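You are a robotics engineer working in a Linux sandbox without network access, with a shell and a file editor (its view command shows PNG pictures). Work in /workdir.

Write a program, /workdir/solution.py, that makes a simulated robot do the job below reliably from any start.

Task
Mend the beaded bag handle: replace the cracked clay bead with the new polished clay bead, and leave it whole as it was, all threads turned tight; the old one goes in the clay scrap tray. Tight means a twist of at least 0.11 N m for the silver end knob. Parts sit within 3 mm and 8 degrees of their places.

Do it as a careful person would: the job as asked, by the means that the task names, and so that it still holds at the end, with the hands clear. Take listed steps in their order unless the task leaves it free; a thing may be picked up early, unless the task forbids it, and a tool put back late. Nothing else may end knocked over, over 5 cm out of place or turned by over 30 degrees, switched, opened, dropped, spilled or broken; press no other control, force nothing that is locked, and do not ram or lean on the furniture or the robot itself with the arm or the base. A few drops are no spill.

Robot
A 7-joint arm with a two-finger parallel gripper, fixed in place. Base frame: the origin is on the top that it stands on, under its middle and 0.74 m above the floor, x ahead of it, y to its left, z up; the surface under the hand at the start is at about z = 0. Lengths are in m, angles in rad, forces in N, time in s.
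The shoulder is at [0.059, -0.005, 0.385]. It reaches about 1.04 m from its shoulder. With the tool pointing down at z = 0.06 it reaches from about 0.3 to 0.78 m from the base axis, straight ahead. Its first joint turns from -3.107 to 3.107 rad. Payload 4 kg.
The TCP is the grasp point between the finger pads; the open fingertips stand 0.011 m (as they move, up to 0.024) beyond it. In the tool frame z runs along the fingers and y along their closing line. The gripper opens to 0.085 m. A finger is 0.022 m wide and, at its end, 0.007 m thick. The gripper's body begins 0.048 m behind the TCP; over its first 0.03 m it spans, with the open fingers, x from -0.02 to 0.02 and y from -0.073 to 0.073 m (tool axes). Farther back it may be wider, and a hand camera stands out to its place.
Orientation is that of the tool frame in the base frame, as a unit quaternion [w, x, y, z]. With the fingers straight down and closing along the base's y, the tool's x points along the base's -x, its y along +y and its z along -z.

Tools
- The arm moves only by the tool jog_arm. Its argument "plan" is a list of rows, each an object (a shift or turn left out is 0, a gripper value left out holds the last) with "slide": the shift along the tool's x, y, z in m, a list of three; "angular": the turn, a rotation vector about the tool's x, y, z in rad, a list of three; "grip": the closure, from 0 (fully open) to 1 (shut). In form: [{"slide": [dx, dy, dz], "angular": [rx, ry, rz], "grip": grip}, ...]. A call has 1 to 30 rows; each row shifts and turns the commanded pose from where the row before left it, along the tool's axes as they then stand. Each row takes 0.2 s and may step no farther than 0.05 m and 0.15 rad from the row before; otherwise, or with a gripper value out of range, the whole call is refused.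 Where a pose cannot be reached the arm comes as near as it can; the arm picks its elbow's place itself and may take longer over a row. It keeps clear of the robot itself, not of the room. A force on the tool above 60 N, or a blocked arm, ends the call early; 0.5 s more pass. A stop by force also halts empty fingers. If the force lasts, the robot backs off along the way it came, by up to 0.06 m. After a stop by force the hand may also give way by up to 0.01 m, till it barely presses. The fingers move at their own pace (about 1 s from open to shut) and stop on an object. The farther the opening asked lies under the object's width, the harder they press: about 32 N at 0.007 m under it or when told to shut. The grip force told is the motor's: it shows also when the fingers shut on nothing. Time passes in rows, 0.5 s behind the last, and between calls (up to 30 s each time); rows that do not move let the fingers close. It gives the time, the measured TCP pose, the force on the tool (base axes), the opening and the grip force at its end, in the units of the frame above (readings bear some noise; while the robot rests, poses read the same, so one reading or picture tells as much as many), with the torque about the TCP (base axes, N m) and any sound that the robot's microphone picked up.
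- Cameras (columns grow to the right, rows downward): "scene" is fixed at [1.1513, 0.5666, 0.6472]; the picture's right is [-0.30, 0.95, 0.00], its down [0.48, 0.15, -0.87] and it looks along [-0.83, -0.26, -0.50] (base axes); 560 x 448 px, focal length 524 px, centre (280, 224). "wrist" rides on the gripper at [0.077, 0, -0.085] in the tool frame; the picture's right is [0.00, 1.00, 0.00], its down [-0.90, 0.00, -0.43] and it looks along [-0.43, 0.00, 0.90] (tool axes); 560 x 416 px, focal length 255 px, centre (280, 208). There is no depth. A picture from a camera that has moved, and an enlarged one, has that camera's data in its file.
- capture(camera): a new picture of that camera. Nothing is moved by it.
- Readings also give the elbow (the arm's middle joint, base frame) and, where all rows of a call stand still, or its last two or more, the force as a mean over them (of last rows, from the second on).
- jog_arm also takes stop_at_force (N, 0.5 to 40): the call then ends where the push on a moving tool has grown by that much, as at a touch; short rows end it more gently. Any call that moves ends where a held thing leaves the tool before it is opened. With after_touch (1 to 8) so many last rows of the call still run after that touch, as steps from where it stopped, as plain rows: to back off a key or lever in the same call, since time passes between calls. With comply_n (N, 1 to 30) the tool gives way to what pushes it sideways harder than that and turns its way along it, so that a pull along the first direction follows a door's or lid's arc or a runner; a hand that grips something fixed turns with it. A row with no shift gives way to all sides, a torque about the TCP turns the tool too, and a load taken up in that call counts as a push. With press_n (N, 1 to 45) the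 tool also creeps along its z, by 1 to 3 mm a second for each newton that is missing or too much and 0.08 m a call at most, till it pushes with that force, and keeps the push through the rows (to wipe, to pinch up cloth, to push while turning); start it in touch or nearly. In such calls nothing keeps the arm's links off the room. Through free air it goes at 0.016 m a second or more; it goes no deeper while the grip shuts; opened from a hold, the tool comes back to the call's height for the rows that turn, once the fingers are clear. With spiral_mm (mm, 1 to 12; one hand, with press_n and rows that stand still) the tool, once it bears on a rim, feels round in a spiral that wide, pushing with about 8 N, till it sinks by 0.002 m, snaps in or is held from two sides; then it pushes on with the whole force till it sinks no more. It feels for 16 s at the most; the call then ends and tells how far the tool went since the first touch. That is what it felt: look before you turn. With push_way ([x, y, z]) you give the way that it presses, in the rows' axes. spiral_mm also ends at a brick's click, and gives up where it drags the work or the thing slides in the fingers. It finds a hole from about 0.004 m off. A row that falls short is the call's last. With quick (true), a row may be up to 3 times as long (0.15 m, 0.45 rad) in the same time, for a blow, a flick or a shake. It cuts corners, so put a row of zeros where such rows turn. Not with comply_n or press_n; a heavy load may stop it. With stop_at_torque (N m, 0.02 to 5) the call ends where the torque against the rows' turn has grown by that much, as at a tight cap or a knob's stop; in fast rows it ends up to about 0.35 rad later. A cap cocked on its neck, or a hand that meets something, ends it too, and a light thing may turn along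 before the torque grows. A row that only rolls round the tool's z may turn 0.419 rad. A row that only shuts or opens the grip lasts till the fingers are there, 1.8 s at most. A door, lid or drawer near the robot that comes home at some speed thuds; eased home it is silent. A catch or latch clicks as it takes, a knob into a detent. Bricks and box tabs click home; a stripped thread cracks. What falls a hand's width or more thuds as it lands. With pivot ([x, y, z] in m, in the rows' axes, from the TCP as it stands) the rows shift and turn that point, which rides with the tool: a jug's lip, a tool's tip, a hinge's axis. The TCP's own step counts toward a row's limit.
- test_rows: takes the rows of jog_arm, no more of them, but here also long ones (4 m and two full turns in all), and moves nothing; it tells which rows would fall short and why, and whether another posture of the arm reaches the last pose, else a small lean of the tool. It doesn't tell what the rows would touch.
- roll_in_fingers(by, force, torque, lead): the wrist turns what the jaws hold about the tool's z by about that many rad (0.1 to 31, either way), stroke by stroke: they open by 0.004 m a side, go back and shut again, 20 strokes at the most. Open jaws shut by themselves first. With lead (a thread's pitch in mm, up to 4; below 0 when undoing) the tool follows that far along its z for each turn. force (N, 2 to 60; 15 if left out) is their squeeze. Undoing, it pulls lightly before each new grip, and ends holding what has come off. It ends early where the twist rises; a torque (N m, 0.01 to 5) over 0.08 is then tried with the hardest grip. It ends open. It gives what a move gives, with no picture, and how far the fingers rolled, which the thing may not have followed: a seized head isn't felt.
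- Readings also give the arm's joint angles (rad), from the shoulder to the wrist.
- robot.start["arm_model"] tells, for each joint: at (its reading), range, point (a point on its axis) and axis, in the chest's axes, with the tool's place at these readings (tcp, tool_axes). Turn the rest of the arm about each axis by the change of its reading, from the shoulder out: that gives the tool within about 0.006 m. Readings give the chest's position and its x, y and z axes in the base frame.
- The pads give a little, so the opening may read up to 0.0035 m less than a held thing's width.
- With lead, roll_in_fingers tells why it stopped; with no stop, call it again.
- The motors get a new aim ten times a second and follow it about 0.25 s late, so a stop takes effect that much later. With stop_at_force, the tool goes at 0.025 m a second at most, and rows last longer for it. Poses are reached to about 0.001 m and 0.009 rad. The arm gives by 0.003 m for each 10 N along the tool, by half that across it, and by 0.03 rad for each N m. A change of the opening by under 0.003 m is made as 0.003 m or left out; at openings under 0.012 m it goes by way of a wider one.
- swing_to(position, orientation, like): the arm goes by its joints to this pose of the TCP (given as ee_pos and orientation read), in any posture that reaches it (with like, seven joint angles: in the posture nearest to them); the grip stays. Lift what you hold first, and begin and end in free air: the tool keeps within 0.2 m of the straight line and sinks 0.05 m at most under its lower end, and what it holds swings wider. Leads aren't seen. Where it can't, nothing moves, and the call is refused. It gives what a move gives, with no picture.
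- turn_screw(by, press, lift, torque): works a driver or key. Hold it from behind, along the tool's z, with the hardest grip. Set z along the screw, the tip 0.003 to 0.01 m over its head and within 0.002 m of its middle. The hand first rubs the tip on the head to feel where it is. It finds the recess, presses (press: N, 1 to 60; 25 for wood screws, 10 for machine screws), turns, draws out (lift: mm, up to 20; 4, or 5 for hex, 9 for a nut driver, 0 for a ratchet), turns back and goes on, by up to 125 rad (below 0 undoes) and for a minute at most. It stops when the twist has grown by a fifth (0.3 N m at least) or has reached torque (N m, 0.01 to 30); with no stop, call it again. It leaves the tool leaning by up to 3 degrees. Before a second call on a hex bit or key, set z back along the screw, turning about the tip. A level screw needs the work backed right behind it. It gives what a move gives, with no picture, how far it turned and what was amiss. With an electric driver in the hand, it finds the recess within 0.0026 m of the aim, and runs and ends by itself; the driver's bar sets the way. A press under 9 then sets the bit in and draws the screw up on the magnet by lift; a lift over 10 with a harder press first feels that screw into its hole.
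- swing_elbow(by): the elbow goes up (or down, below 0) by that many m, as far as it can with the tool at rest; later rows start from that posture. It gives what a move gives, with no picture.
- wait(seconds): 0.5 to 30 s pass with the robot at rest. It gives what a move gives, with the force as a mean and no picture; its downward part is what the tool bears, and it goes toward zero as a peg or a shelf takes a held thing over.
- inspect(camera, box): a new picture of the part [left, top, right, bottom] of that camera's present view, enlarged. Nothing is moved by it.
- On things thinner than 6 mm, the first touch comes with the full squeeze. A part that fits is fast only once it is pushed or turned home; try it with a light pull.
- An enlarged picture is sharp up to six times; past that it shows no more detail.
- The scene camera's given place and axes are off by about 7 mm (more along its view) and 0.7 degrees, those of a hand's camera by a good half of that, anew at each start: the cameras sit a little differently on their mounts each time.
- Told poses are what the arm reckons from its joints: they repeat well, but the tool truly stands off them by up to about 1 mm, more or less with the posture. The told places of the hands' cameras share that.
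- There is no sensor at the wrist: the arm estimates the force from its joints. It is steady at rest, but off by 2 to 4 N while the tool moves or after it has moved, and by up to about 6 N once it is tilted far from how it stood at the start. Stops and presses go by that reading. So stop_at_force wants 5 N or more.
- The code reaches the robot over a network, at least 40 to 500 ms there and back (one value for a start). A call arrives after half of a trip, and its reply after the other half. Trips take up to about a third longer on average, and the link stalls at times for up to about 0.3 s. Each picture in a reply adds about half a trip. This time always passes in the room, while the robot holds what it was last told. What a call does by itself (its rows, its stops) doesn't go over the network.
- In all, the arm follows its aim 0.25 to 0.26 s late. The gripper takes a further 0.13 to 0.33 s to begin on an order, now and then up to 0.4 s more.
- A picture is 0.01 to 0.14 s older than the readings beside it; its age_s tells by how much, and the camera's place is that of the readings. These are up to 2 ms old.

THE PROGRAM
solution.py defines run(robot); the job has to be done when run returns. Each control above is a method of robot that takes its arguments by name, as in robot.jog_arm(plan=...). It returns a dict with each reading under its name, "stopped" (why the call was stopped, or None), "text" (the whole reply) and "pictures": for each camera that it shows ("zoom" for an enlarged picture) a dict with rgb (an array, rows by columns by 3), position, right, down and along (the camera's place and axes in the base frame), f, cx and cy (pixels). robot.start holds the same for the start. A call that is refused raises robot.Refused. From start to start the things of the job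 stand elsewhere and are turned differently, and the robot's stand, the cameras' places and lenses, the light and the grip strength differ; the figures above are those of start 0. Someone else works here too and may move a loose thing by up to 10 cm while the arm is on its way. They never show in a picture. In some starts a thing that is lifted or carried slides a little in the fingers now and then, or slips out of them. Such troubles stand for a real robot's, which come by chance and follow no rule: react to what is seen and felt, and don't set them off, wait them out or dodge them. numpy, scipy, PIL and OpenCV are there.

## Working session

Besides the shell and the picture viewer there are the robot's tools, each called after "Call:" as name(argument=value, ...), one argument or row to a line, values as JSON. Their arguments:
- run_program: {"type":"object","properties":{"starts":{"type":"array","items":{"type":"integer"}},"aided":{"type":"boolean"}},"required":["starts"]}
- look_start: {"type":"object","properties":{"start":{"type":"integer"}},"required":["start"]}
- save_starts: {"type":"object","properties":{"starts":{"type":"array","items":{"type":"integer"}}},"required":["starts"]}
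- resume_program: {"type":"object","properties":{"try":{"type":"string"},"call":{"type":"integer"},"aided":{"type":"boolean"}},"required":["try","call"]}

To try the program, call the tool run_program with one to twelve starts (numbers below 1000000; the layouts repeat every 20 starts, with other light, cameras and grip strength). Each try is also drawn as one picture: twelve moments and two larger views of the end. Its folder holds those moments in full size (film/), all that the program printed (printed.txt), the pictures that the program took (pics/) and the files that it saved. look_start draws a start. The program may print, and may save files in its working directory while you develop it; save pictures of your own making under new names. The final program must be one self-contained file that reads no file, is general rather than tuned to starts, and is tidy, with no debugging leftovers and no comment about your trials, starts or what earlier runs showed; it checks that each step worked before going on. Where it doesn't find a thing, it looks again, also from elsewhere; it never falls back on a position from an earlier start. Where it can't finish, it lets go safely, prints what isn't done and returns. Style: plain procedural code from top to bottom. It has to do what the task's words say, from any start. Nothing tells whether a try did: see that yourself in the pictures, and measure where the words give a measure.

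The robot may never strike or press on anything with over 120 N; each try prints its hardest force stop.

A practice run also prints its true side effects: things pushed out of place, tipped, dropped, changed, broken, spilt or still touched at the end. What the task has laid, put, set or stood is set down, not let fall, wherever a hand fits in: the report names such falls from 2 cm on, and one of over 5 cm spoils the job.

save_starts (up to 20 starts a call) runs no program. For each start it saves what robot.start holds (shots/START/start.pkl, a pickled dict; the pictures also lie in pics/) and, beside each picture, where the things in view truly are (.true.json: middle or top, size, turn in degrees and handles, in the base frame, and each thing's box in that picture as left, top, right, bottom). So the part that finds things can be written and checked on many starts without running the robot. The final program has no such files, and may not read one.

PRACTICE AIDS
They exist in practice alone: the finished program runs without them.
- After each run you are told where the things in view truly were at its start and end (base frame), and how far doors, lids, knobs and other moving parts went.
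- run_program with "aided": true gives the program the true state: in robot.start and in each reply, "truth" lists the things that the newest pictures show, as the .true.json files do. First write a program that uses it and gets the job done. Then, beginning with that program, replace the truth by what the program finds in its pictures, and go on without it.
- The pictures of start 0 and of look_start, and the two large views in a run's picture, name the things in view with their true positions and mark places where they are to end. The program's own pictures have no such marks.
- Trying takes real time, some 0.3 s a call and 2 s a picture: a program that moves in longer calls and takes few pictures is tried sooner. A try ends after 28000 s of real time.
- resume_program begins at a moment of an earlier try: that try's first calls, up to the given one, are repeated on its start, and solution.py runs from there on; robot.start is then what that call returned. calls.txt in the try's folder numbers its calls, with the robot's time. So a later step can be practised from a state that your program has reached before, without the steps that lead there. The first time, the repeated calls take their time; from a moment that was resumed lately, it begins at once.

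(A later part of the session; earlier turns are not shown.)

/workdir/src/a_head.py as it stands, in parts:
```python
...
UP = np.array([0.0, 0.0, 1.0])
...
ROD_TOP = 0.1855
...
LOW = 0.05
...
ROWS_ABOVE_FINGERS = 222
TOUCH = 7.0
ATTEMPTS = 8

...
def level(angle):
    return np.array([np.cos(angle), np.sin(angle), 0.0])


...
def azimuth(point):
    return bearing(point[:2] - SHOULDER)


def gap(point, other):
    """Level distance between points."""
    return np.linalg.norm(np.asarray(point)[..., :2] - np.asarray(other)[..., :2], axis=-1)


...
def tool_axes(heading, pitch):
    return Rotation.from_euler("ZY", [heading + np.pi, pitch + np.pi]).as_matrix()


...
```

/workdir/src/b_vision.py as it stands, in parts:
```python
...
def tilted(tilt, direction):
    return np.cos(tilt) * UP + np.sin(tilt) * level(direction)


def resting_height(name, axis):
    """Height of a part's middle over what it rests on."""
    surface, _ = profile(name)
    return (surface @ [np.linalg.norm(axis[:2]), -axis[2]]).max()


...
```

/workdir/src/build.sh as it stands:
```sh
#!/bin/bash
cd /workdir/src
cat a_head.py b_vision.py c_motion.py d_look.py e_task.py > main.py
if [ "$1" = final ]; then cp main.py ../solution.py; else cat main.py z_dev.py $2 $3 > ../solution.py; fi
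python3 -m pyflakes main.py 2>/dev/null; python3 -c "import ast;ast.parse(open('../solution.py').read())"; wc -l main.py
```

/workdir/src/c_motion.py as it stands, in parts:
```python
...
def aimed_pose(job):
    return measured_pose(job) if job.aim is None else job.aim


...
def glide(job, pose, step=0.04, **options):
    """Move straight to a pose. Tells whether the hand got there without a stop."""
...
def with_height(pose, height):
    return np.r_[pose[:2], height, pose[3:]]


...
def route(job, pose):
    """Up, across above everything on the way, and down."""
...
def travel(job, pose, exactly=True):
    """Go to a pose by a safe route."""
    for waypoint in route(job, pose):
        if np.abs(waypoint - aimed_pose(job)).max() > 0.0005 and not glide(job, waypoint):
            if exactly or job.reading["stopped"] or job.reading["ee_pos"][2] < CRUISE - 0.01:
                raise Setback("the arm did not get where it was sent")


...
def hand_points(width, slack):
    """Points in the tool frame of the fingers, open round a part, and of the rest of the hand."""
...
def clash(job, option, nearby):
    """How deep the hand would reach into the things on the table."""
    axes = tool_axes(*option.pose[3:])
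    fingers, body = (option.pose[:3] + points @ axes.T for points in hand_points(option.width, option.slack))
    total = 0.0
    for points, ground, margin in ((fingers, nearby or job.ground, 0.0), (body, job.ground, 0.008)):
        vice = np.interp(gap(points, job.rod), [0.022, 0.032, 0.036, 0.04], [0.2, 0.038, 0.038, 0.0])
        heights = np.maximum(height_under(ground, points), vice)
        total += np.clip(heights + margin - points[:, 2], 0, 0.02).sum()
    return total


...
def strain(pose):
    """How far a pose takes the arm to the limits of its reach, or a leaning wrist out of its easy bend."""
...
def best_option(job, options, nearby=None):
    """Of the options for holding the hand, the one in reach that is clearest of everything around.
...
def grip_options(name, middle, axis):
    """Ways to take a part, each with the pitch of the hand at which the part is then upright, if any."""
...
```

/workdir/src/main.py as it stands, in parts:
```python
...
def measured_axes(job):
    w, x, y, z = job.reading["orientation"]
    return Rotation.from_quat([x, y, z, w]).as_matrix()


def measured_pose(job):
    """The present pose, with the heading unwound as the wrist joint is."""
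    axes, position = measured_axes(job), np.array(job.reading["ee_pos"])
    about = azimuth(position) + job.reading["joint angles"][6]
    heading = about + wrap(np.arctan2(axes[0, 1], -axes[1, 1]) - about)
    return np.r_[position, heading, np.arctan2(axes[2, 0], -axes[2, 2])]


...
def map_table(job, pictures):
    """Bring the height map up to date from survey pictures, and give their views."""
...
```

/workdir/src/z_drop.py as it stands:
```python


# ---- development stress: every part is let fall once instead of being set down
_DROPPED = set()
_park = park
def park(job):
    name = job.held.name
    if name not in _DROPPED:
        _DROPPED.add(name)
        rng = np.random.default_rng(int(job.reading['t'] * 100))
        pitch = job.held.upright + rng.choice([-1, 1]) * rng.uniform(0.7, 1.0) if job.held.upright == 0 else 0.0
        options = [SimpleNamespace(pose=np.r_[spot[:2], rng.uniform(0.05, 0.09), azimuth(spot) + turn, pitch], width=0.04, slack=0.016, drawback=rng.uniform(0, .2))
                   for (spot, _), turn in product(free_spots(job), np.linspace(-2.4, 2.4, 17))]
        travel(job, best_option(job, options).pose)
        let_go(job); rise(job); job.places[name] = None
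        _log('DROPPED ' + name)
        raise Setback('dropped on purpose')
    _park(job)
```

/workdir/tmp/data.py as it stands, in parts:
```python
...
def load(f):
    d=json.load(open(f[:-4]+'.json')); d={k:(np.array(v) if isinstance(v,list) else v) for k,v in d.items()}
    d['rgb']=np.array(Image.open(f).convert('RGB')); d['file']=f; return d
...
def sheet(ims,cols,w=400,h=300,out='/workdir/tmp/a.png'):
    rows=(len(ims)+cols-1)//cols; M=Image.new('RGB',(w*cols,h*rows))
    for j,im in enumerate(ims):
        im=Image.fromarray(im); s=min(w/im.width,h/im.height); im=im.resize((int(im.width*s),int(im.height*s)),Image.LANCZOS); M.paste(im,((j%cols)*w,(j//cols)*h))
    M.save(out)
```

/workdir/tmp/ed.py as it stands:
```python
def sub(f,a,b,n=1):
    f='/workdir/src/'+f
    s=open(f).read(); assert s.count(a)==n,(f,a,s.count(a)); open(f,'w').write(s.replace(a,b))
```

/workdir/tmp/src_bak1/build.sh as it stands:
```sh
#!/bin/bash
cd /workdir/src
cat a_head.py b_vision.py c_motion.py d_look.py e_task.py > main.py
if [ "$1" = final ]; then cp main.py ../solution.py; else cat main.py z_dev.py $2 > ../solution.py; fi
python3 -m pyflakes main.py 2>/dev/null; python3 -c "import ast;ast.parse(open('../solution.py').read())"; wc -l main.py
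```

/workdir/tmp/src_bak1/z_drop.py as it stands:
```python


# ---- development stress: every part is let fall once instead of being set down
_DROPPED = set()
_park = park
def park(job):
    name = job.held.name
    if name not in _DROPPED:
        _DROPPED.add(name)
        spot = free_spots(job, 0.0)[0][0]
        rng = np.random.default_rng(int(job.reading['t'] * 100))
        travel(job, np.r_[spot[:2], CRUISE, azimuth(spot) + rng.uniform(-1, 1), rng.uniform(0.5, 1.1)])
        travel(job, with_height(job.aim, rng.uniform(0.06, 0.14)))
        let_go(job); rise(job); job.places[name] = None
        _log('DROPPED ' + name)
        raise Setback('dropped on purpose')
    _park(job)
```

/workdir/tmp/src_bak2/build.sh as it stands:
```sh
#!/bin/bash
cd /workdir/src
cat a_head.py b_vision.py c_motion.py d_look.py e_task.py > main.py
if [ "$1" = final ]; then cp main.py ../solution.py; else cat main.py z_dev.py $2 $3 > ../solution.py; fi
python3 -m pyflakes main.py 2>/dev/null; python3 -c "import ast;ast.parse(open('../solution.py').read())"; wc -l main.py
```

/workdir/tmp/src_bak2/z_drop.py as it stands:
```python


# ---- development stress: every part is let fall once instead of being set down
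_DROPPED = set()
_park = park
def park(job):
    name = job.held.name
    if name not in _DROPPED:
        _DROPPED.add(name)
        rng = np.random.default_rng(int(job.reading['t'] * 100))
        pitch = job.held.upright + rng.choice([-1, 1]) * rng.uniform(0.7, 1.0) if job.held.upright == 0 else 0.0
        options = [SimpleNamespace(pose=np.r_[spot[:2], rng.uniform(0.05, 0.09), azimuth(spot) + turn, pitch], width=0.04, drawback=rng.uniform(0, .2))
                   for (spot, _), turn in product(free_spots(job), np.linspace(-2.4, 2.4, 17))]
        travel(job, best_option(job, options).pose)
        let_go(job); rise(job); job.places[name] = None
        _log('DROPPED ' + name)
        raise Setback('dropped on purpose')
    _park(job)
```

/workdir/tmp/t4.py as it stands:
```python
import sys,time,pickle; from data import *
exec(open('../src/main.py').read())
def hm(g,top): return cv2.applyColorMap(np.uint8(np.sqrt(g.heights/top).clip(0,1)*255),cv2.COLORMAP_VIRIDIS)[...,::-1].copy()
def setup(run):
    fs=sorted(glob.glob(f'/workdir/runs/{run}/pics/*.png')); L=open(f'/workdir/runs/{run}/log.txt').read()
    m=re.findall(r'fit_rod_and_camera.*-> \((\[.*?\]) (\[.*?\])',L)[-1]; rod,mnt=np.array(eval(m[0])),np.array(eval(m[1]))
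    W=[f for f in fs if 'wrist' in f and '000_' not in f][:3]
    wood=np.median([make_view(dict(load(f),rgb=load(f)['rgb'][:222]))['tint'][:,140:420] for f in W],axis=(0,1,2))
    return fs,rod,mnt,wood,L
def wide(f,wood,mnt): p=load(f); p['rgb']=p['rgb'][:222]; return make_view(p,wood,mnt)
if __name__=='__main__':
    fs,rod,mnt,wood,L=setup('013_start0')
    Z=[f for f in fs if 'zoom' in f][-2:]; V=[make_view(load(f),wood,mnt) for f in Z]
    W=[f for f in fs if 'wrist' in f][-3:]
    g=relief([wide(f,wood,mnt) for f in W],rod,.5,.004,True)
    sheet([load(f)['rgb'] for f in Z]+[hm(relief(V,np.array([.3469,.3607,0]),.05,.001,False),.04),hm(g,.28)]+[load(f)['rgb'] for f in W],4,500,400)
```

Call:
run_program(
  starts=[1001,2013,3008,4009,5010,6011,7016,8019,9005,10014,11018,12007],
)

```text
start 1001: the program ran to its end; ended at 958 s after 344 calls; force stops 0; side effects: none; picture: runs/020_start1001/film.png
truly, at the start (base frame, m): amber bead middle [0.5, -0.155, 0.064], turned 0.0 degrees; turquoise bead middle [0.5, -0.155, 0.082], turned 0.0 degrees; polished clay bead middle [0.538, -0.154, 0.025], turned 170.0 degrees; silver spacer bead middle [0.5, -0.155, 0.134], turned 0.0 degrees; turquoise bead middle [0.5, -0.155, 0.15], turned 0.0 degrees; amber bead middle [0.5, -0.155, 0.168], turned 0.0 degrees; silver end knob middle [0.5, -0.155, 0.187], turned 0.0 degrees; cracked clay bead middle [0.5, -0.155, 0.116], turned 0.0 degrees; handle scrap top [0.74, -0.155, 0.005], turned 0.0 degrees; leaflet middle [0.614, 0.094, 0.133], turned 6.0 degrees
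truly, at the end (base frame, m): amber bead middle [0.5, -0.155, 0.064], turned 0.0 degrees; turquoise bead middle [0.5, -0.155, 0.082], turned 0.0 degrees; polished clay bead middle [0.5, -0.156, 0.116], turned 89.0 degrees; silver spacer bead middle [0.501, -0.155, 0.134], turned 7.0 degrees; turquoise bead middle [0.5, -0.155, 0.15], turned 0.0 degrees; amber bead middle [0.5, -0.155, 0.168], turned 11.0 degrees; silver end knob middle [0.5, -0.155, 0.187], turned -100.0 degrees; cracked clay bead middle [0.739, -0.154, 0.018], turned -46.0 degrees; handle scrap top [0.74, -0.155, 0.005], turned 0.0 degrees; leaflet middle [0.614, 0.094, 0.133], turned 6.0 degrees; bead board middle [0.29, -0.15, 0.011], turned 0.0 degrees; clay scrap tray middle [0.74, -0.155, 0.013], turned 0.0 degrees
The knob: the fingers did not close on it.
The handle is mended and tight, and the cracked bead lies in the scrap tray.

start 2013: the program ran to its end; ended at 865 s after 311 calls; force stops 0; side effects: none; picture: runs/020_start2013/film.png
truly, at the start (base frame, m): amber bead middle [0.103, -0.392, 0.064], turned -45.0 degrees; turquoise bead middle [0.103, -0.392, 0.082], turned -45.0 degrees; polished clay bead middle [0.161, -0.378, 0.013], turned 154.0 degrees; silver spacer bead middle [0.103, -0.392, 0.134], turned -45.0 degrees; turquoise bead middle [0.103, -0.392, 0.15], turned -45.0 degrees; amber bead middle [0.103, -0.392, 0.168], turned -45.0 degrees; silver end knob middle [0.103, -0.392, 0.187], turned -45.0 degrees; cracked clay bead middle [0.103, -0.392, 0.116], turned -45.0 degrees; handle scrap top [0.272, -0.562, 0.005], turned -45.0 degrees; leaflet middle [0.419, -0.245, 0.133], turned -27.0 degrees; clay scrap tray middle [0.272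, -0.562, 0.013], turned -45.0 degrees
truly, at the end (base frame, m): amber bead middle [0.103, -0.392, 0.064], turned -45.0 degrees; turquoise bead middle [0.103, -0.392, 0.082], turned -45.0 degrees; polished clay bead middle [0.102, -0.393, 0.116], turned 49.0 degrees; silver spacer bead middle [0.103, -0.393, 0.134], turned -48.0 degrees; turquoise bead middle [0.103, -0.393, 0.15], turned -46.0 degrees; amber bead middle [0.103, -0.393, 0.168], turned -45.0 degrees; silver end knob middle [0.103, -0.392, 0.187], turned -127.0 degrees; cracked clay bead middle [0.276, -0.56, 0.018], turned -99.0 degrees; handle scrap top [0.272, -0.562, 0.005], turned -45.0 degrees; bead board middle [-0.042, -0.24, 0.011], turned -45.0 degrees; clay scrap tray middle [0.272, -0.562, 0.013], turned -45.0 degrees; leaflet middle [0.419, -0.245, 0.133], turned -27.0 degrees
The handle is mended and tight, and the cracked bead lies in the scrap tray.

start 3008: the program ran to its end; ended at 919 s after 317 calls; force stops 0; side effects: none; picture: runs/020_start3008/film.png
truly, at the start (base frame, m): amber bead middle [0.322, 0.456, 0.064], turned 45.0 degrees; turquoise bead middle [0.322, 0.456, 0.082], turned 45.0 degrees; silver spacer bead middle [0.322, 0.456, 0.097], turned 45.0 degrees; polished clay bead middle [0.294, 0.292, 0.025], turned 166.0 degrees; silver spacer bead middle [0.322, 0.456, 0.134], turned 45.0 degrees; turquoise bead middle [0.322, 0.456, 0.15], turned 45.0 degrees; amber bead middle [0.322, 0.456, 0.168], turned 45.0 degrees; silver end knob middle [0.322, 0.456, 0.187], turned 45.0 degrees; cracked clay bead middle [0.322, 0.456, 0.116], turned 45.0 degrees; handle scrap top [0.491, 0.626, 0.005], turned 45.0 degrees
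truly, at the end (base frame, m): amber bead middle [0.322, 0.456, 0.064], turned 45.0 degrees; turquoise bead middle [0.322, 0.456, 0.082], turned 45.0 degrees; silver spacer bead middle [0.322, 0.456, 0.097], turned 45.0 degrees; polished clay bead middle [0.321, 0.457, 0.116], turned -154.0 degrees; silver spacer bead middle [0.321, 0.456, 0.134], turned 46.0 degrees; turquoise bead middle [0.322, 0.457, 0.15], turned 63.0 degrees; amber bead middle [0.322, 0.457, 0.168], turned 12.0 degrees; silver end knob middle [0.322, 0.456, 0.187], turned -30.0 degrees; cracked clay bead middle [0.487, 0.631, 0.018], turned 9.0 degrees; handle scrap top [0.491, 0.626, 0.005], turned 45.0 degrees; leaflet middle [0.235, 0.71, 0.133], turned 61.0 degrees; clay scrap tray middle [0.491, 0.626, 0.013], turned 45.0 degrees; bead board middle [0.259, 0.221, 0.011], turned 28.0 degrees
The amber bead: the fingers did not close on it.
The handle is mended and tight, and the cracked bead lies in the scrap tray.

start 4009: the program ran to its end; ended at 878 s after 289 calls; force stops 0; side effects: none; picture: runs/020_start4009/film.png
truly, at the start (base frame, m): amber bead middle [0.322, 0.385, 0.064], turned 45.0 degrees; turquoise bead middle [0.322, 0.385, 0.082], turned 45.0 degrees; silver spacer bead middle [0.322, 0.385, 0.097], turned 45.0 degrees; polished clay bead middle [0.087, 0.318, 0.025], turned 44.0 degrees; silver spacer bead middle [0.322, 0.385, 0.134], turned 45.0 degrees; turquoise bead middle [0.322, 0.385, 0.15], turned 45.0 degrees; amber bead middle [0.322, 0.385, 0.168], turned 45.0 degrees; silver end knob middle [0.322, 0.385, 0.187], turned 45.0 degrees; cracked clay bead middle [0.322, 0.385, 0.116], turned 45.0 degrees; handle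 scrap top [0.491, 0.555, 0.005], turned 45.0 degrees
truly, at the end (base frame, m): amber bead middle [0.322, 0.385, 0.064], turned 45.0 degrees; turquoise bead middle [0.322, 0.385, 0.082], turned 45.0 degrees; silver spacer bead middle [0.322, 0.385, 0.097], turned 45.0 degrees; polished clay bead middle [0.322, 0.386, 0.116], turned -36.0 degrees; silver spacer bead middle [0.322, 0.386, 0.134], turned 46.0 degrees; turquoise bead middle [0.322, 0.385, 0.15], turned 46.0 degrees; amber bead middle [0.322, 0.386, 0.168], turned 46.0 degrees; silver end knob middle [0.322, 0.385, 0.187], turned -28.0 degrees; cracked clay bead middle [0.487, 0.56, 0.018], turned -9.0 degrees; handle scrap top [0.491, 0.555, 0.005], turned 45.0 degrees; leaflet middle [0.246, 0.626, 0.133], turned 50.0 degrees; clay scrap tray middle [0.491, 0.555, 0.013], turned 45.0 degrees; bead board middle [0.133, 0.239, 0.011], turned 80.0 degrees
The handle is mended and tight, and the cracked bead lies in the scrap tray.

start 5010: the program ran to its end; ended at 899 s after 283 calls; force stops 0; side effects: none; picture: runs/020_start5010/film.png
truly, at the start (base frame, m): amber bead middle [0.205, 0.4, 0.064], turned 90.0 degrees; turquoise bead middle [0.205, 0.4, 0.082], turned 90.0 degrees; silver spacer bead middle [0.205, 0.4, 0.097], turned 90.0 degrees; polished clay bead middle [0.178, 0.299, 0.025], turned 75.0 degrees; silver spacer bead middle [0.205, 0.4, 0.134], turned 90.0 degrees; turquoise bead middle [0.205, 0.4, 0.15], turned 90.0 degrees; amber bead middle [0.205, 0.4, 0.168], turned 90.0 degrees; silver end knob middle [0.205, 0.4, 0.187], turned 90.0 degrees; cracked clay bead middle [0.205, 0.4, 0.116], turned 90.0 degrees; handle scrap top [0.205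, 0.64, 0.005], turned 90.0 degrees; leaflet middle [-0.008, 0.616, 0.133], turned 95.0 degrees
truly, at the end (base frame, m): amber bead middle [0.205, 0.4, 0.064], turned 90.0 degrees; turquoise bead middle [0.205, 0.4, 0.082], turned 90.0 degrees; polished clay bead middle [0.205, 0.4, 0.116], turned 29.0 degrees; silver spacer bead middle [0.205, 0.401, 0.134], turned 90.0 degrees; turquoise bead middle [0.205, 0.401, 0.15], turned 90.0 degrees; amber bead middle [0.205, 0.401, 0.168], turned 90.0 degrees; silver end knob middle [0.205, 0.4, 0.187], turned 10.0 degrees; cracked clay bead middle [0.205, 0.64, 0.018], turned 149.0 degrees; handle scrap top [0.205, 0.64, 0.005], turned 90.0 degrees; bead board middle [0.15, 0.244, 0.011], turned 117.0 degrees; leaflet middle [-0.008, 0.616, 0.133], turned 95.0 degrees; clay scrap tray middle [0.205, 0.64, 0.013], turned 90.0 degrees
The handle is mended and tight, and the cracked bead lies in the scrap tray.

start 6011: the program ran to its end; ended at 920 s after 332 calls; force stops 1, the hardest at 78 N; side effects: none; picture: runs/020_start6011/film.png
truly, at the start (base frame, m): amber bead middle [0.499, 0.138, 0.064], turned 45.0 degrees; turquoise bead middle [0.499, 0.138, 0.082], turned 45.0 degrees; silver spacer bead middle [0.499, 0.138, 0.097], turned 45.0 degrees; polished clay bead middle [0.446, 0.069, 0.015], turned -40.0 degrees; silver spacer bead middle [0.499, 0.138, 0.134], turned 45.0 degrees; turquoise bead middle [0.499, 0.138, 0.15], turned 45.0 degrees; amber bead middle [0.499, 0.138, 0.168], turned 45.0 degrees; silver end knob middle [0.499, 0.138, 0.187], turned 45.0 degrees; cracked clay bead middle [0.499, 0.138, 0.116], turned 45.0 degrees; handle scrap top [0.668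, 0.308, 0.005], turned 45.0 degrees; bead board middle [0.346, -0.007, 0.011], turned 45.0 degrees
truly, at the end (base frame, m): amber bead middle [0.498, 0.138, 0.064], turned 45.0 degrees; turquoise bead middle [0.498, 0.138, 0.082], turned 45.0 degrees; silver spacer bead middle [0.498, 0.138, 0.097], turned 45.0 degrees; polished clay bead middle [0.499, 0.138, 0.116], turned -162.0 degrees; silver spacer bead middle [0.499, 0.138, 0.134], turned 46.0 degrees; turquoise bead middle [0.498, 0.138, 0.15], turned 47.0 degrees; amber bead middle [0.498, 0.138, 0.168], turned 46.0 degrees; silver end knob middle [0.499, 0.138, 0.187], turned -27.0 degrees; cracked clay bead middle [0.664, 0.312, 0.018], turned 107.0 degrees; handle scrap top [0.668, 0.308, 0.005], turned 45.0 degrees; bead board middle [0.346, -0.007, 0.011], turned 45.0 degrees; clay scrap tray middle [0.668, 0.308, 0.013], turned 45.0 degrees; leaflet middle [0.478, 0.487, 0.133], turned 50.0 degrees
The polished bead: the arm did not get where it was sent.
The handle is mended and tight, and the cracked bead lies in the scrap tray.

start 7016: the program ran to its end; ended at 852 s after 283 calls; force stops 0; side effects: none; picture: runs/020_start7016/film.png
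truly, at the start (base frame, m): amber bead middle [0.105, 0.45, 0.064], turned 90.0 degrees; turquoise bead middle [0.105, 0.45, 0.082], turned 90.0 degrees; polished clay bead middle [0.04, 0.306, 0.013], turned 74.0 degrees; silver spacer bead middle [0.105, 0.45, 0.134], turned 90.0 degrees; turquoise bead middle [0.105, 0.45, 0.15], turned 90.0 degrees; amber bead middle [0.105, 0.45, 0.168], turned 90.0 degrees; silver end knob middle [0.105, 0.45, 0.187], turned 90.0 degrees; cracked clay bead middle [0.105, 0.45, 0.116], turned 90.0 degrees; handle scrap top [0.105, 0.69, 0.005], turned 90.0 degrees
truly, at the end (base frame, m): amber bead middle [0.105, 0.45, 0.064], turned 90.0 degrees; turquoise bead middle [0.105, 0.45, 0.082], turned 90.0 degrees; polished clay bead middle [0.105, 0.45, 0.116], turned 158.0 degrees; silver spacer bead middle [0.105, 0.45, 0.134], turned 83.0 degrees; turquoise bead middle [0.105, 0.45, 0.15], turned 84.0 degrees; amber bead middle [0.105, 0.45, 0.168], turned 62.0 degrees; silver end knob middle [0.105, 0.45, 0.187], turned 4.0 degrees; cracked clay bead middle [0.103, 0.688, 0.018], turned 142.0 degrees; handle scrap top [0.105, 0.69, 0.005], turned 90.0 degrees; clay scrap tray middle [0.105, 0.69, 0.013], turned 90.0 degrees; bead board middle [-0.034, 0.26, 0.011], turned 92.0 degrees
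The handle is mended and tight, and the cracked bead lies in the scrap tray.

start 8019: the program ran to its end; ended at 819 s after 282 calls; force stops 0; side effects: none; picture: runs/020_start8019/film.png
truly, at the start (base frame, m): amber bead middle [0.209, -0.428, 0.064], turned -45.0 degrees; turquoise bead middle [0.209, -0.428, 0.082], turned -45.0 degrees; silver spacer bead middle [0.209, -0.428, 0.097], turned -45.0 degrees; polished clay bead middle [0.136, -0.254, 0.025], turned 26.0 degrees; silver spacer bead middle [0.209, -0.428, 0.134], turned -45.0 degrees; turquoise bead middle [0.209, -0.428, 0.15], turned -45.0 degrees; amber bead middle [0.209, -0.428, 0.168], turned -45.0 degrees; silver end knob middle [0.209, -0.428, 0.187], turned -45.0 degrees; cracked clay bead middle [0.209, -0.428, 0.116], turned -45.0 degrees; handle scrap top [0.379, -0.597, 0.005], turned -45.0 degrees
truly, at the end (base frame, m): amber bead middle [0.209, -0.428, 0.064], turned -45.0 degrees; turquoise bead middle [0.209, -0.428, 0.082], turned -45.0 degrees; silver spacer bead middle [0.209, -0.428, 0.097], turned -45.0 degrees; polished clay bead middle [0.209, -0.428, 0.116], turned 32.0 degrees; silver spacer bead middle [0.209, -0.428, 0.134], turned -43.0 degrees; turquoise bead middle [0.209, -0.428, 0.15], turned -42.0 degrees; amber bead middle [0.209, -0.428, 0.168], turned -32.0 degrees; silver end knob middle [0.209, -0.428, 0.187], turned -114.0 degrees; cracked clay bead middle [0.383, -0.594, 0.018], turned 16.0 degrees; handle scrap top [0.379, -0.597, 0.005], turned -45.0 degrees; bead board middle [0.149, -0.235, 0.011], turned -42.0 degrees; clay scrap tray middle [0.379, -0.597, 0.013], turned -45.0 degrees
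The handle is mended and tight, and the cracked bead lies in the scrap tray.

start 9005: the program ran to its end; ended at 835 s after 286 calls; force stops 0; side effects: none; picture: runs/020_start9005/film.png
truly, at the start (base frame, m): amber bead middle [0.155, 0.55, 0.064], turned 90.0 degrees; turquoise bead middle [0.155, 0.55, 0.082], turned 90.0 degrees; polished clay bead middle [0.279, 0.44, 0.013], turned 13.0 degrees; silver spacer bead middle [0.155, 0.55, 0.134], turned 90.0 degrees; turquoise bead middle [0.155, 0.55, 0.15], turned 90.0 degrees; amber bead middle [0.155, 0.55, 0.168], turned 90.0 degrees; silver end knob middle [0.155, 0.55, 0.187], turned 90.0 degrees; cracked clay bead middle [0.155, 0.55, 0.116], turned 90.0 degrees; handle scrap top [0.155, 0.79, 0.005], turned 90.0 degrees
truly, at the end (base frame, m): amber bead middle [0.155, 0.55, 0.064], turned 90.0 degrees; turquoise bead middle [0.155, 0.55, 0.082], turned 90.0 degrees; polished clay bead middle [0.154, 0.551, 0.116], turned 31.0 degrees; silver spacer bead middle [0.155, 0.551, 0.134], turned 88.0 degrees; turquoise bead middle [0.155, 0.55, 0.15], turned 89.0 degrees; amber bead middle [0.155, 0.551, 0.168], turned 88.0 degrees; silver end knob middle [0.155, 0.55, 0.187], turned 0.0 degrees; cracked clay bead middle [0.154, 0.789, 0.018], turned 74.0 degrees; handle scrap top [0.155, 0.79, 0.005], turned 90.0 degrees; leaflet middle [-0.093, 0.672, 0.133], turned 100.0 degrees; clay scrap tray middle [0.155, 0.79, 0.013], turned 90.0 degrees; bead board middle [0.256, 0.31, 0.011], turned 65.0 degrees
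The handle is mended and tight, and the cracked bead lies in the scrap tray.

start 10014: the program ran to its end; ended at 869 s after 288 calls; force stops 0; side effects: none; picture: runs/020_start10014/film.png
truly, at the start (base frame, m): amber bead middle [0.205, -0.55, 0.064], turned 90.0 degrees; turquoise bead middle [0.205, -0.55, 0.082], turned 90.0 degrees; silver spacer bead middle [0.205, -0.55, 0.097], turned 90.0 degrees; polished clay bead middle [0.305, -0.599, 0.013], turned -139.0 degrees; silver spacer bead middle [0.205, -0.55, 0.134], turned 90.0 degrees; turquoise bead middle [0.205, -0.55, 0.15], turned 90.0 degrees; amber bead middle [0.205, -0.55, 0.168], turned 90.0 degrees; silver end knob middle [0.205, -0.55, 0.187], turned 90.0 degrees; cracked clay bead middle [0.205, -0.55, 0.116], turned 90.0 degrees; handle scrap top [0.205, -0.31, 0.005], turned 90.0 degrees; leaflet middle [-0.026, -0.445, 0.133], turned 78.0 degrees
truly, at the end (base frame, m): amber bead middle [0.205, -0.55, 0.064], turned 90.0 degrees; turquoise bead middle [0.205, -0.55, 0.082], turned 90.0 degrees; polished clay bead middle [0.206, -0.55, 0.116], turned -147.0 degrees; silver spacer bead middle [0.205, -0.551, 0.134], turned 90.0 degrees; turquoise bead middle [0.205, -0.551, 0.15], turned 90.0 degrees; amber bead middle [0.205, -0.551, 0.168], turned 91.0 degrees; silver end knob middle [0.205, -0.55, 0.187], turned 12.0 degrees; cracked clay bead middle [0.204, -0.315, 0.018], turned -20.0 degrees; handle scrap top [0.205, -0.31, 0.005], turned 90.0 degrees; leaflet middle [-0.026, -0.445, 0.133], turned 78.0 degrees; bead board middle [0.2, -0.76, 0.011], turned 90.0 degrees; clay scrap tray middle [0.205, -0.31, 0.013], turned 90.0 degrees
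The handle is mended and tight, and the cracked bead lies in the scrap tray.

start 11018: the program ran to its end; ended at 965 s after 319 calls; force stops 0; side effects: none; picture: runs/020_start11018/film.png
truly, at the start (base frame, m): amber bead middle [0.205, 0.5, 0.064], turned 90.0 degrees; turquoise bead middle [0.205, 0.5, 0.082], turned 90.0 degrees; silver spacer bead middle [0.205, 0.5, 0.097], turned 90.0 degrees; polished clay bead middle [0.22, 0.332, 0.013], turned -175.0 degrees; silver spacer bead middle [0.205, 0.5, 0.134], turned 90.0 degrees; turquoise bead middle [0.205, 0.5, 0.15], turned 90.0 degrees; amber bead middle [0.205, 0.5, 0.168], turned 90.0 degrees; silver end knob middle [0.205, 0.5, 0.187], turned 90.0 degrees; cracked clay bead middle [0.205, 0.5, 0.116], turned 90.0 degrees; handle scrap top [0.307, 0.491, 0.005], turned 86.0 degrees
truly, at the end (base frame, m): amber bead middle [0.205, 0.5, 0.064], turned 90.0 degrees; turquoise bead middle [0.205, 0.5, 0.082], turned 90.0 degrees; silver spacer bead middle [0.205, 0.5, 0.097], turned 90.0 degrees; polished clay bead middle [0.205, 0.501, 0.116], turned -167.0 degrees; silver spacer bead middle [0.205, 0.5, 0.134], turned 90.0 degrees; turquoise bead middle [0.205, 0.5, 0.15], turned 91.0 degrees; amber bead middle [0.204, 0.5, 0.168], turned 91.0 degrees; silver end knob middle [0.205, 0.5, 0.187], turned 10.0 degrees; cracked clay bead middle [0.304, 0.49, 0.018], turned 166.0 degrees; handle scrap top [0.307, 0.491, 0.005], turned 86.0 degrees; clay scrap tray middle [0.307, 0.491, 0.013], turned 86.0 degrees; leaflet middle [-0.022, 0.723, 0.133], turned 87.0 degrees; bead board middle [0.14, 0.241, 0.011], turned 112.0 degrees
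The knob: it slipped out of the fingers.
The handle is mended and tight, and the cracked bead lies in the scrap tray.

start 12007: the program ran to its end; ended at 861 s after 286 calls; force stops 0; side effects: none; picture: runs/020_start12007/film.png
truly, at the start (base frame, m): amber bead middle [0.205, 0.55, 0.064], turned 90.0 degrees; turquoise bead middle [0.205, 0.55, 0.082], turned 90.0 degrees; silver spacer bead middle [0.205, 0.55, 0.097], turned 90.0 degrees; polished clay bead middle [0.192, 0.635, 0.013], turned 73.0 degrees; silver spacer bead middle [0.205, 0.55, 0.134], turned 90.0 degrees; turquoise bead middle [0.205, 0.55, 0.15], turned 90.0 degrees; amber bead middle [0.205, 0.55, 0.168], turned 90.0 degrees; silver end knob middle [0.205, 0.55, 0.187], turned 90.0 degrees; cracked clay bead middle [0.205, 0.55, 0.116], turned 90.0 degrees; handle scrap top [0.205, 0.79, 0.005], turned 90.0 degrees
truly, at the end (base frame, m): amber bead middle [0.205, 0.55, 0.064], turned 90.0 degrees; turquoise bead middle [0.205, 0.55, 0.082], turned 90.0 degrees; silver spacer bead middle [0.205, 0.55, 0.097], turned 90.0 degrees; polished clay bead middle [0.205, 0.55, 0.116], turned 4.0 degrees; silver spacer bead middle [0.205, 0.551, 0.134], turned 89.0 degrees; turquoise bead middle [0.205, 0.55, 0.15], turned 90.0 degrees; amber bead middle [0.204, 0.55, 0.168], turned 90.0 degrees; silver end knob middle [0.205, 0.55, 0.187], turned 5.0 degrees; cracked clay bead middle [0.204, 0.791, 0.018], turned 94.0 degrees; handle scrap top [0.205, 0.79, 0.005], turned 90.0 degrees; bead board middle [0.2, 0.34, 0.011], turned 90.0 degrees; clay scrap tray middle [0.205, 0.79, 0.013], turned 90.0 degrees; leaflet middle [-0.101, 0.726, 0.133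], turned 104.0 degrees
The handle is mended and tight, and the cracked bead lies in the scrap tray.
```

```bash
cd /workdir; ls runs/020_start6011/pics | grep png | tr '\n' ' '; echo; sed -n '150,200p' runs/020_start6011/calls.txt | cut -c1-60 | paste - - - | cut -c1-150; src/build.sh
```

```text
000_scene.png 000_wrist.png 001_scene.png 004_wrist.png 008_wrist.png 012_wrist.png 015_zoom.png 019_zoom.png 022_zoom.png 026_zoom.png 029_zoom.png 033_zoom.png 141_wrist.png 144_wrist.png 154_zoom.png 157_zoom.png 160_wrist.png 163_wrist.png 166_zoom.png 170_zoom.png 182_zoom.png 185_zoom.png 217_zoom.png 221_zoom.png 242_zoom.png 245_zoom.png 266_zoom.png 269_zoom.png 290_zoom.png 293_zoom.png 314_zoom.png 317_zoom.png 353_zoom.png 356_zoom.png 359_zoom.png 363_zoom.png 
150 430.3 s test_rows	151 431.5 s jog_arm	152 432.3 s jog_arm
153 435.7 s jog_arm	154 437.3 s jog_arm	155 439.1 s jog_arm
156 440.6 s jog_arm	157 442.0 s jog_arm	158 443.4 s jog_arm
159 444.3 s jog_arm	160 445.1 s jog_arm	161 445.2 s inspect
162 449.3 s jog_arm	163 450.1 s jog_arm	164 450.2 s inspect
165 451.6 s test_rows	166 452.4 s jog_arm	167 453.2 s jog_arm
168 456.1 s jog_arm	169 458.0 s jog_arm	170 459.9 s jog_arm
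171 460.7 s jog_arm	172 461.5 s jog_arm	173 464.5 s jog_arm
174 466.4 s jog_arm	175 468.6 s jog_arm	176 469.4 s jog_arm
177 469.6 s test_rows	178 471.6 s jog_arm	179 472.4 s jog_arm
180 478.2 s jog_arm	181 479.0 s jog_arm	182 481.4 s jog_arm
183 482.2 s jog_arm	184 483.9 s jog_arm	185 487.3 s jog_arm
186 488.7 s jog_arm	187 490.7 s jog_arm	188 491.5 s jog_arm
189 493.2 s jog_arm	190 494.1 s jog_arm	191 498.9 s swing_to
192 502.2 s jog_arm	193 503.1 s jog_arm	194 503.1 s inspect
195 508.0 s jog_arm	196 508.8 s jog_arm	197 508.9 s inspect
198 509.7 s test_rows	199 510.9 s jog_arm	200 513.3 s jog_arm
1214 main.py
```

Call:
run_program(
  starts=[6011],
  aided=true,
)

```text
start 6011: the program ran to its end; ended at 951 s after 342 calls; force stops 0; side effects: none; picture: runs/021_start6011/film.png
truly, at the start (base frame, m): amber bead middle [0.499, 0.138, 0.064], turned 45.0 degrees; turquoise bead middle [0.499, 0.138, 0.082], turned 45.0 degrees; silver spacer bead middle [0.499, 0.138, 0.097], turned 45.0 degrees; polished clay bead middle [0.446, 0.069, 0.015], turned -40.0 degrees; silver spacer bead middle [0.499, 0.138, 0.134], turned 45.0 degrees; turquoise bead middle [0.499, 0.138, 0.15], turned 45.0 degrees; amber bead middle [0.499, 0.138, 0.168], turned 45.0 degrees; silver end knob middle [0.499, 0.138, 0.187], turned 45.0 degrees; cracked clay bead middle [0.499, 0.138, 0.116], turned 45.0 degrees; handle scrap top [0.668, 0.308, 0.005], turned 45.0 degrees; bead board middle [0.346, -0.007, 0.011], turned 45.0 degrees
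truly, at the end (base frame, m): amber bead middle [0.499, 0.138, 0.064], turned 45.0 degrees; turquoise bead middle [0.499, 0.138, 0.082], turned 45.0 degrees; silver spacer bead middle [0.499, 0.138, 0.097], turned 45.0 degrees; polished clay bead middle [0.498, 0.138, 0.116], turned -162.0 degrees; silver spacer bead middle [0.499, 0.138, 0.134], turned 47.0 degrees; turquoise bead middle [0.499, 0.138, 0.15], turned 46.0 degrees; amber bead middle [0.499, 0.138, 0.168], turned 49.0 degrees; silver end knob middle [0.499, 0.138, 0.187], turned -27.0 degrees; cracked clay bead middle [0.665, 0.312, 0.018], turned 108.0 degrees; handle scrap top [0.668, 0.308, 0.005], turned 45.0 degrees; bead board middle [0.346, -0.007, 0.011], turned 45.0 degrees; clay scrap tray middle [0.668, 0.308, 0.013], turned 45.0 degrees; leaflet middle [0.478, 0.487, 0.133], turned 50.0 degrees
The polished bead: the fingers did not close on it.
The handle is mended and tight, and the cracked bead lies in the scrap tray.
```

```bash
cd /workdir; grep -E "best_option|STOP|SHORT|SWING|!!|set_down" runs/021_start6011/log.txt | grep -v roll_in | tail -16 | cut -c1-250
```

```text
 334.4 c88 set_down([0.,-0.2,0.2]) -> None | p[0.5945,0.2084,0.2506] w0.0367 f[-2.3,0.3,-1.4]
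 351.0 c99 best_option() -> ([0.5103,0.0051,0.0257,0.0113,0.] 0.023 0.016 0.008) | p[0.4984,0.1368,0.2507] w0.0225 f[-2.4,0.5,-1.5]
 361.1 c104 set_down([0.,-0.2,0.2]) -> None | p[0.5103,0.0051,0.251] w0.0332 f[-1.8,0.7,-1.8]
 394.3 c124 best_option() -> ([0.6618,0.3063,0.0339,1.3757,0.4] 0.032 0.016 0.000) | p[0.6639,0.3117,0.2513] w0.0309 f[-1.4,0.5,-0.3]
 409.1 c131 set_down() -> None | p[0.6632,0.3077,0.2503] w0.0420 f[-1.8,0.4,-0.6]
 432.2 c150 best_option() -> ([0.4424,0.0643,0.0328,-2.2696,-0.6] 0.032 0.016 0.970) | p[0.4455,0.0692,0.2504] w0.0420 f[-1.8,0.2,-0.6]
 453.2 c161 best_option() -> ([0.6663,0.075,0.0189,1.044,0.97] 0.032 0.016 0.037) | p[0.4416,0.0642,0.2496] w0.0313 f[-0.8,0.2,-0.6]
 473.4 c170 SWING from [-0.888, 0.836, -1.133, 1.485, -0.183, 0.737, 1.276] to [0.318, 0.408, 0.03, 1.297, -0.012, 1.435, 0.017] | p[0.6648,0.0743,0.42] w0.0412 f[-1.6,-1.1,-0.1]
 477.8 c170 set_down([0.97,0.77,1.17]) -> None | p[0.5178,0.1431,0.4198] w0.0412 f[-0.3,0.1,-1.5]
 486.6 c177 best_option() -> ([0.6743,0.0881,0.0295,0.1424,0.] 0.032 0.016 0.000) | p[0.6746,0.0873,0.2502] w0.0412 f[-1.8,0.,-0.9]
 500.1 c185 pick_up(polished bead) !! Setback('the fingers did not close on it') | p[0.6748,0.0872,0.0299] w0.0473 f[-1.2,0.4,1.2]
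 535.0 c208 best_option() -> ([0.6035,0.0664,0.0297,0.1215,0.] 0.032 0.016 0.000) | p[0.5964,0.0695,0.2512] w0.0473 f[-2.2,-0.4,0.6]
 574.1 c231 best_option() -> ([0.5109,0.0051,0.0255,0.0114,0.] 0.023 0.016 0.000) | p[0.5107,0.0054,0.2502] w0.0416 f[-1.6,-1.4,-0.6]
 615.2 c254 best_option() -> ([0.5952,0.2097,0.0255,0.3734,0.] 0.027 0.016 0.000) | p[0.5961,0.2094,0.249] w0.0332 f[-0.9,-0.4,-0.1]
 653.0 c277 best_option() -> ([0.6194,0.1365,0.0255,0.2394,0.] 0.024 0.016 0.000) | p[0.6183,0.1363,0.2498] w0.0367 f[-1.2,-0.6,-0.9]
 688.0 c300 best_option() -> ([0.5714,0.0421,0.0255,0.0822,0.] 0.025 0.016 0.000) | p[0.5709,0.0423,0.2508] w0.0340 f[-0.7,-0.3,-1.]
```

```bash
cd /workdir; cat > solution.py <<'E'
def run(robot):
    s = robot.start
    print({k: s[k] for k in ("t", "ee_pos", "orientation", "force", "joint angles", "elbow", "stopped") if k in s})
    robot.capture(camera="scene")
E
```

```text
(no output)
```

Call:
resume_program(
  try="020_start6011",
  call=155,
)

```text
start 6011: the program ran to its end; ended at 439 s after 1 calls; force stops 1, the hardest at 78 N; side effects: none; picture: runs/022_start6011/film.png
truly, at the start (base frame, m): amber bead middle [0.499, 0.138, 0.064], turned 45.0 degrees; turquoise bead middle [0.499, 0.138, 0.082], turned 45.0 degrees; silver spacer bead middle [0.499, 0.138, 0.097], turned 45.0 degrees; polished clay bead middle [0.446, 0.069, 0.015], turned -40.0 degrees; silver spacer bead middle [0.499, 0.138, 0.134], turned 45.0 degrees; turquoise bead middle [0.499, 0.138, 0.15], turned 45.0 degrees; amber bead middle [0.499, 0.138, 0.168], turned 45.0 degrees; silver end knob middle [0.499, 0.138, 0.187], turned 45.0 degrees; cracked clay bead middle [0.499, 0.138, 0.116], turned 45.0 degrees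; handle scrap top [0.668, 0.308, 0.005], turned 45.0 degrees; bead board middle [0.346, -0.007, 0.011], turned 45.0 degrees
truly, at the end (base frame, m): amber bead middle [0.499, 0.138, 0.064], turned 45.0 degrees; turquoise bead middle [0.499, 0.138, 0.082], turned 45.0 degrees; silver spacer bead middle [0.499, 0.138, 0.097], turned 45.0 degrees; polished clay bead middle [0.446, 0.069, 0.015], turned -40.0 degrees; silver spacer bead middle [0.511, 0.001, 0.006], turned 28.0 degrees; turquoise bead middle [0.571, 0.234, 0.01], turned 54.0 degrees; amber bead middle [0.619, 0.138, 0.008], turned 43.0 degrees; silver end knob middle [0.571, 0.041, 0.012], turned 40.0 degrees; cracked clay bead middle [0.664, 0.312, 0.018], turned 107.0 degrees; handle scrap top [0.668, 0.308, 0.005], turned 45.0 degrees; bead board middle [0.346, -0.007, 0.011], turned 45.0 degrees; clay scrap tray middle [0.668, 0.308, 0.013], turned 45.0 degrees; leaflet middle [0.478, 0.487, 0.133], turned 50.0 degrees
{'t': 439.1, 'ee_pos': [0.4586, 0.0808, 0.1108], 'orientation': [0.112, 0.878, 0.407, -0.228], 'force': [-1.4, 0.5, 1.5], 'joint angles': [0.377, 0.948, -0.005, 1.539, 0.272, 1.126, 0.309], 'elbow': [0.3799, 0.1211, 0.6299], 'stopped': 'stopped in row 5: the force on the tool passed its limit at 78 N (the readings are from after the stop); the commanded pose is now the measured one'}
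```

```bash
cd /workdir/tmp; ls ../runs/022_start6011/pics; cat > t20.py <<'E'
from t4 import *
job=SimpleNamespace(reading={'ee_pos': [0.4586, 0.0808, 0.1108], 'orientation': [0.112, 0.878, 0.407, -0.228],'joint angles': [0.377, 0.948, -0.005, 1.539, 0.272, 1.126, 0.309]})
p=measured_pose(job); print(p.round(3)); A=measured_axes(job)
for z in (.1108,.10,.08,.06,.03): print(z,((np.array([.4987,.138,.1855])-np.r_[p[:2],z])@A).round(3))
fs=sorted(glob.glob('/workdir/runs/022_start6011/pics/*.png'))
ims=[load(f)['rgb'] for f in fs]+[load('/workdir/runs/020_start6011/pics/%s_zoom.png'%n)['rgb'] for n in (166,170)]
sheet(ims[-4:],4,480,390)
E
python3 t20.py
```

```text
178_scene.json
178_scene.png
[ 0.459  0.081  0.111  0.871 -0.513]
0.1108 [ 0.024 -0.005 -0.099]
0.1 [ 0.019 -0.005 -0.109]
0.08 [ 0.009 -0.005 -0.126]
0.06 [-0.001 -0.005 -0.144]
0.03 [-0.016 -0.004 -0.17 ]
```

View /workdir/tmp/a.png

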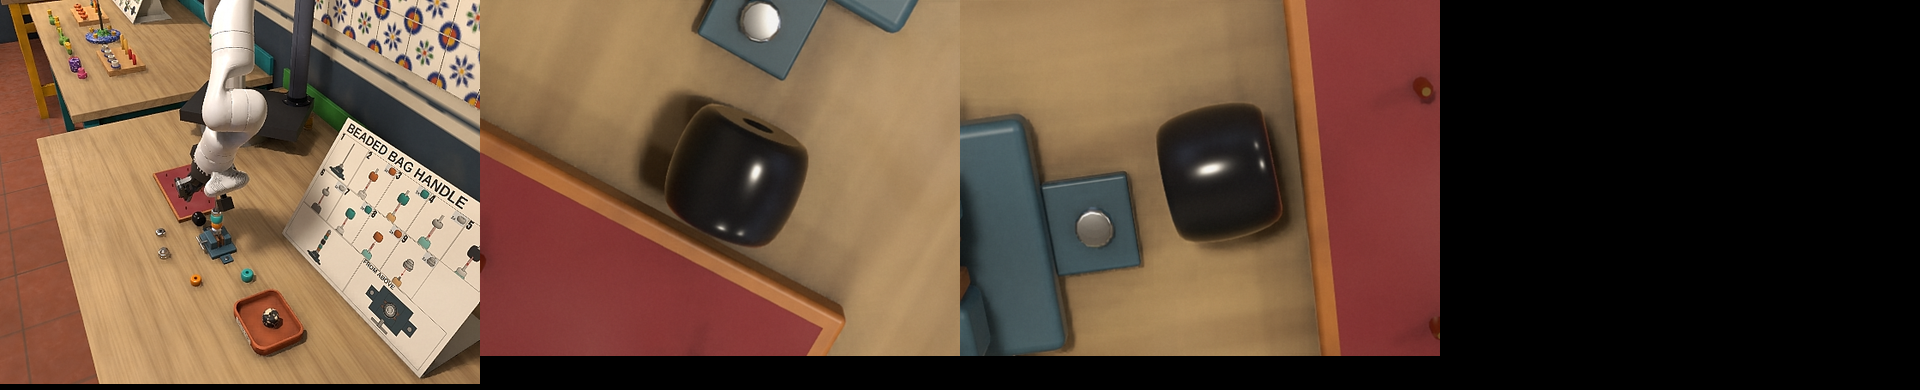

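```bash
cd /workdir/tmp; python3 - <<'E'
from ed import sub
sub('c_motion.py','''    """How deep the hand would reach into the things on the table."""''','''    """How deep the hand would reach into the things on the table. Tall things count most."""''')
sub('c_motion.py','''        total += np.clip(heights + margin - points[:, 2], 0, 0.02).sum()
''','''        total += np.clip(heights + margin - points[:, 2], 0, 0.02) @ np.where(heights > LOW, 15, 1)
''')
sub('c_motion.py','''    """Go to a pose by a safe route."""
    for waypoint in route(job, pose):
        if np.abs(waypoint - aimed_pose(job)).max() > 0.0005 and not glide(job, waypoint):
''','''    """Go to a pose by a safe route, slowly and ready to stop where that leads down among the things."""
    for waypoint in route(job, pose):
        care = {"step": 0.01, "stop_at_force": BUMP} if waypoint[2] < ROD_TOP else {}
        if np.abs(waypoint - aimed_pose(job)).max() > 0.0005 and not glide(job, waypoint, **care):
''')
sub('a_head.py','TOUCH = 7.0\n','TOUCH, BUMP = 7.0, 16.0\n')
E
../src/build.sh final; cat > t21.py <<'E'
from t4 import *
import t4
t4.in_reach=lambda job,pose:True
def mk(run):
    fs,rod,mnt,wood,L=setup(run)
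    fs=sorted(fs,key=lambda f:int(f.split('/')[-1].split('_')[0]))
    W=[f for f in fs if 'wrist' in f and '000_' not in f]
    job=SimpleNamespace(rod=rod,wood=wood,mounting=mnt,ground=None,places={},unproven=[])
    map_table(job,[dict(load(f),rgb=load(f)['rgb'][:222]) for f in W[:3]]); return job,fs
def clearance(job,o):
    A=tool_axes(*o.pose[3:]); P=np.vstack([o.pose[:3]+p@A.T for p in hand_points(o.width,o.slack)])
    return gap(P[P[:,2]<.2],job.rod).min()
def show(o): p=o.pose; print('  p',p.round(3),'turn %.2f w %.3f slack %s up %s clash %.2f clear %.3f strain %.2f'%(p[3]-azimuth(p),o.width,o.slack,o.upright,clash(job,o,None),clearance(job,o),strain(p)+strain(with_height(p,.25))))
job,fs=mk('021_start6011')
for d in (.87,.87+np.pi):
    job.unproven=[]; 
    for k in range(2): show(best_option(job,grip_options('polished bead',np.array([.446,.069,.015]),tilted(np.pi/2,d)),None))
job,fs=mk('017_start41'); show(best_option(job,grip_options('polished bead',np.array([.538,-.154,.025]),UP),None))
rng=np.random.default_rng(0); bad=[]
for run in ['021_start6011','017_start46','017_start44']:
    job,fs=mk(run); C=[]
    for k in range(40):
        d=rng.uniform(.05,.13); name=rng.choice(['amber bead','knob','spacer','polished bead']); ax=UP if k%3==0 else tilted(1.82 if name=='knob' else np.pi/2,rng.uniform(0,6.28))
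        m=job.rod+d*level(rng.uniform(0,6.28))+UP*resting_height(name,ax); job.unproven=[]
        o=best_option(job,grip_options(name,m,ax),None); C.append((clearance(job,o),d,strain(o.pose),o.upright is None))
    C=np.array(C); print(run,'least clearances',C[np.argsort(C[:,0])[:4],:2].round(3).tolist(),'max strain',C[:,2].max().round(2),'shifting',C[:,3].sum())
E
python3 t21.py
```

```text
1215 main.py
  p [ 0.442  0.061  0.029 -2.072 -0.6  ] turn -2.23 w 0.032 slack 0.016 up 0.97 clash 0.00 clear 0.071 strain 0.12
  p [ 0.442  0.064  0.03  -2.272 -0.4  ] turn -2.44 w 0.032 slack 0.016 up 1.17 clash 0.00 clear 0.061 strain 0.27
  p [ 0.442  0.061  0.029 -2.072 -0.6  ] turn -2.23 w 0.032 slack 0.016 up 0.97 clash 0.00 clear 0.071 strain 0.12
  p [ 0.442  0.064  0.03  -2.272 -0.4  ] turn -2.44 w 0.032 slack 0.016 up 1.17 clash 0.00 clear 0.061 strain 0.27
  p [ 0.55  -0.154  0.038 -0.012 -0.5  ] turn 0.29 w 0.032 slack 0.016 up -0.5 clash 0.22 clear 0.029 strain 0.00
021_start6011 least clearances [[0.018, 0.081], [0.027, 0.093], [0.03, 0.071], [0.03, 0.084]] max strain 0.24 shifting 6.0
017_start46 least clearances [[0.028, 0.057], [0.029, 0.081], [0.03, 0.115], [0.03, 0.089]] max strain 0.29 shifting 2.0
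017_start44 least clearances [[0.024, 0.063], [0.027, 0.099], [0.027, 0.11], [0.028, 0.079]] max strain 0.27 shifting 5.0
```

```bash
cd /workdir; src/build.sh dev z_drop.py
```

```text
1215 main.py
```

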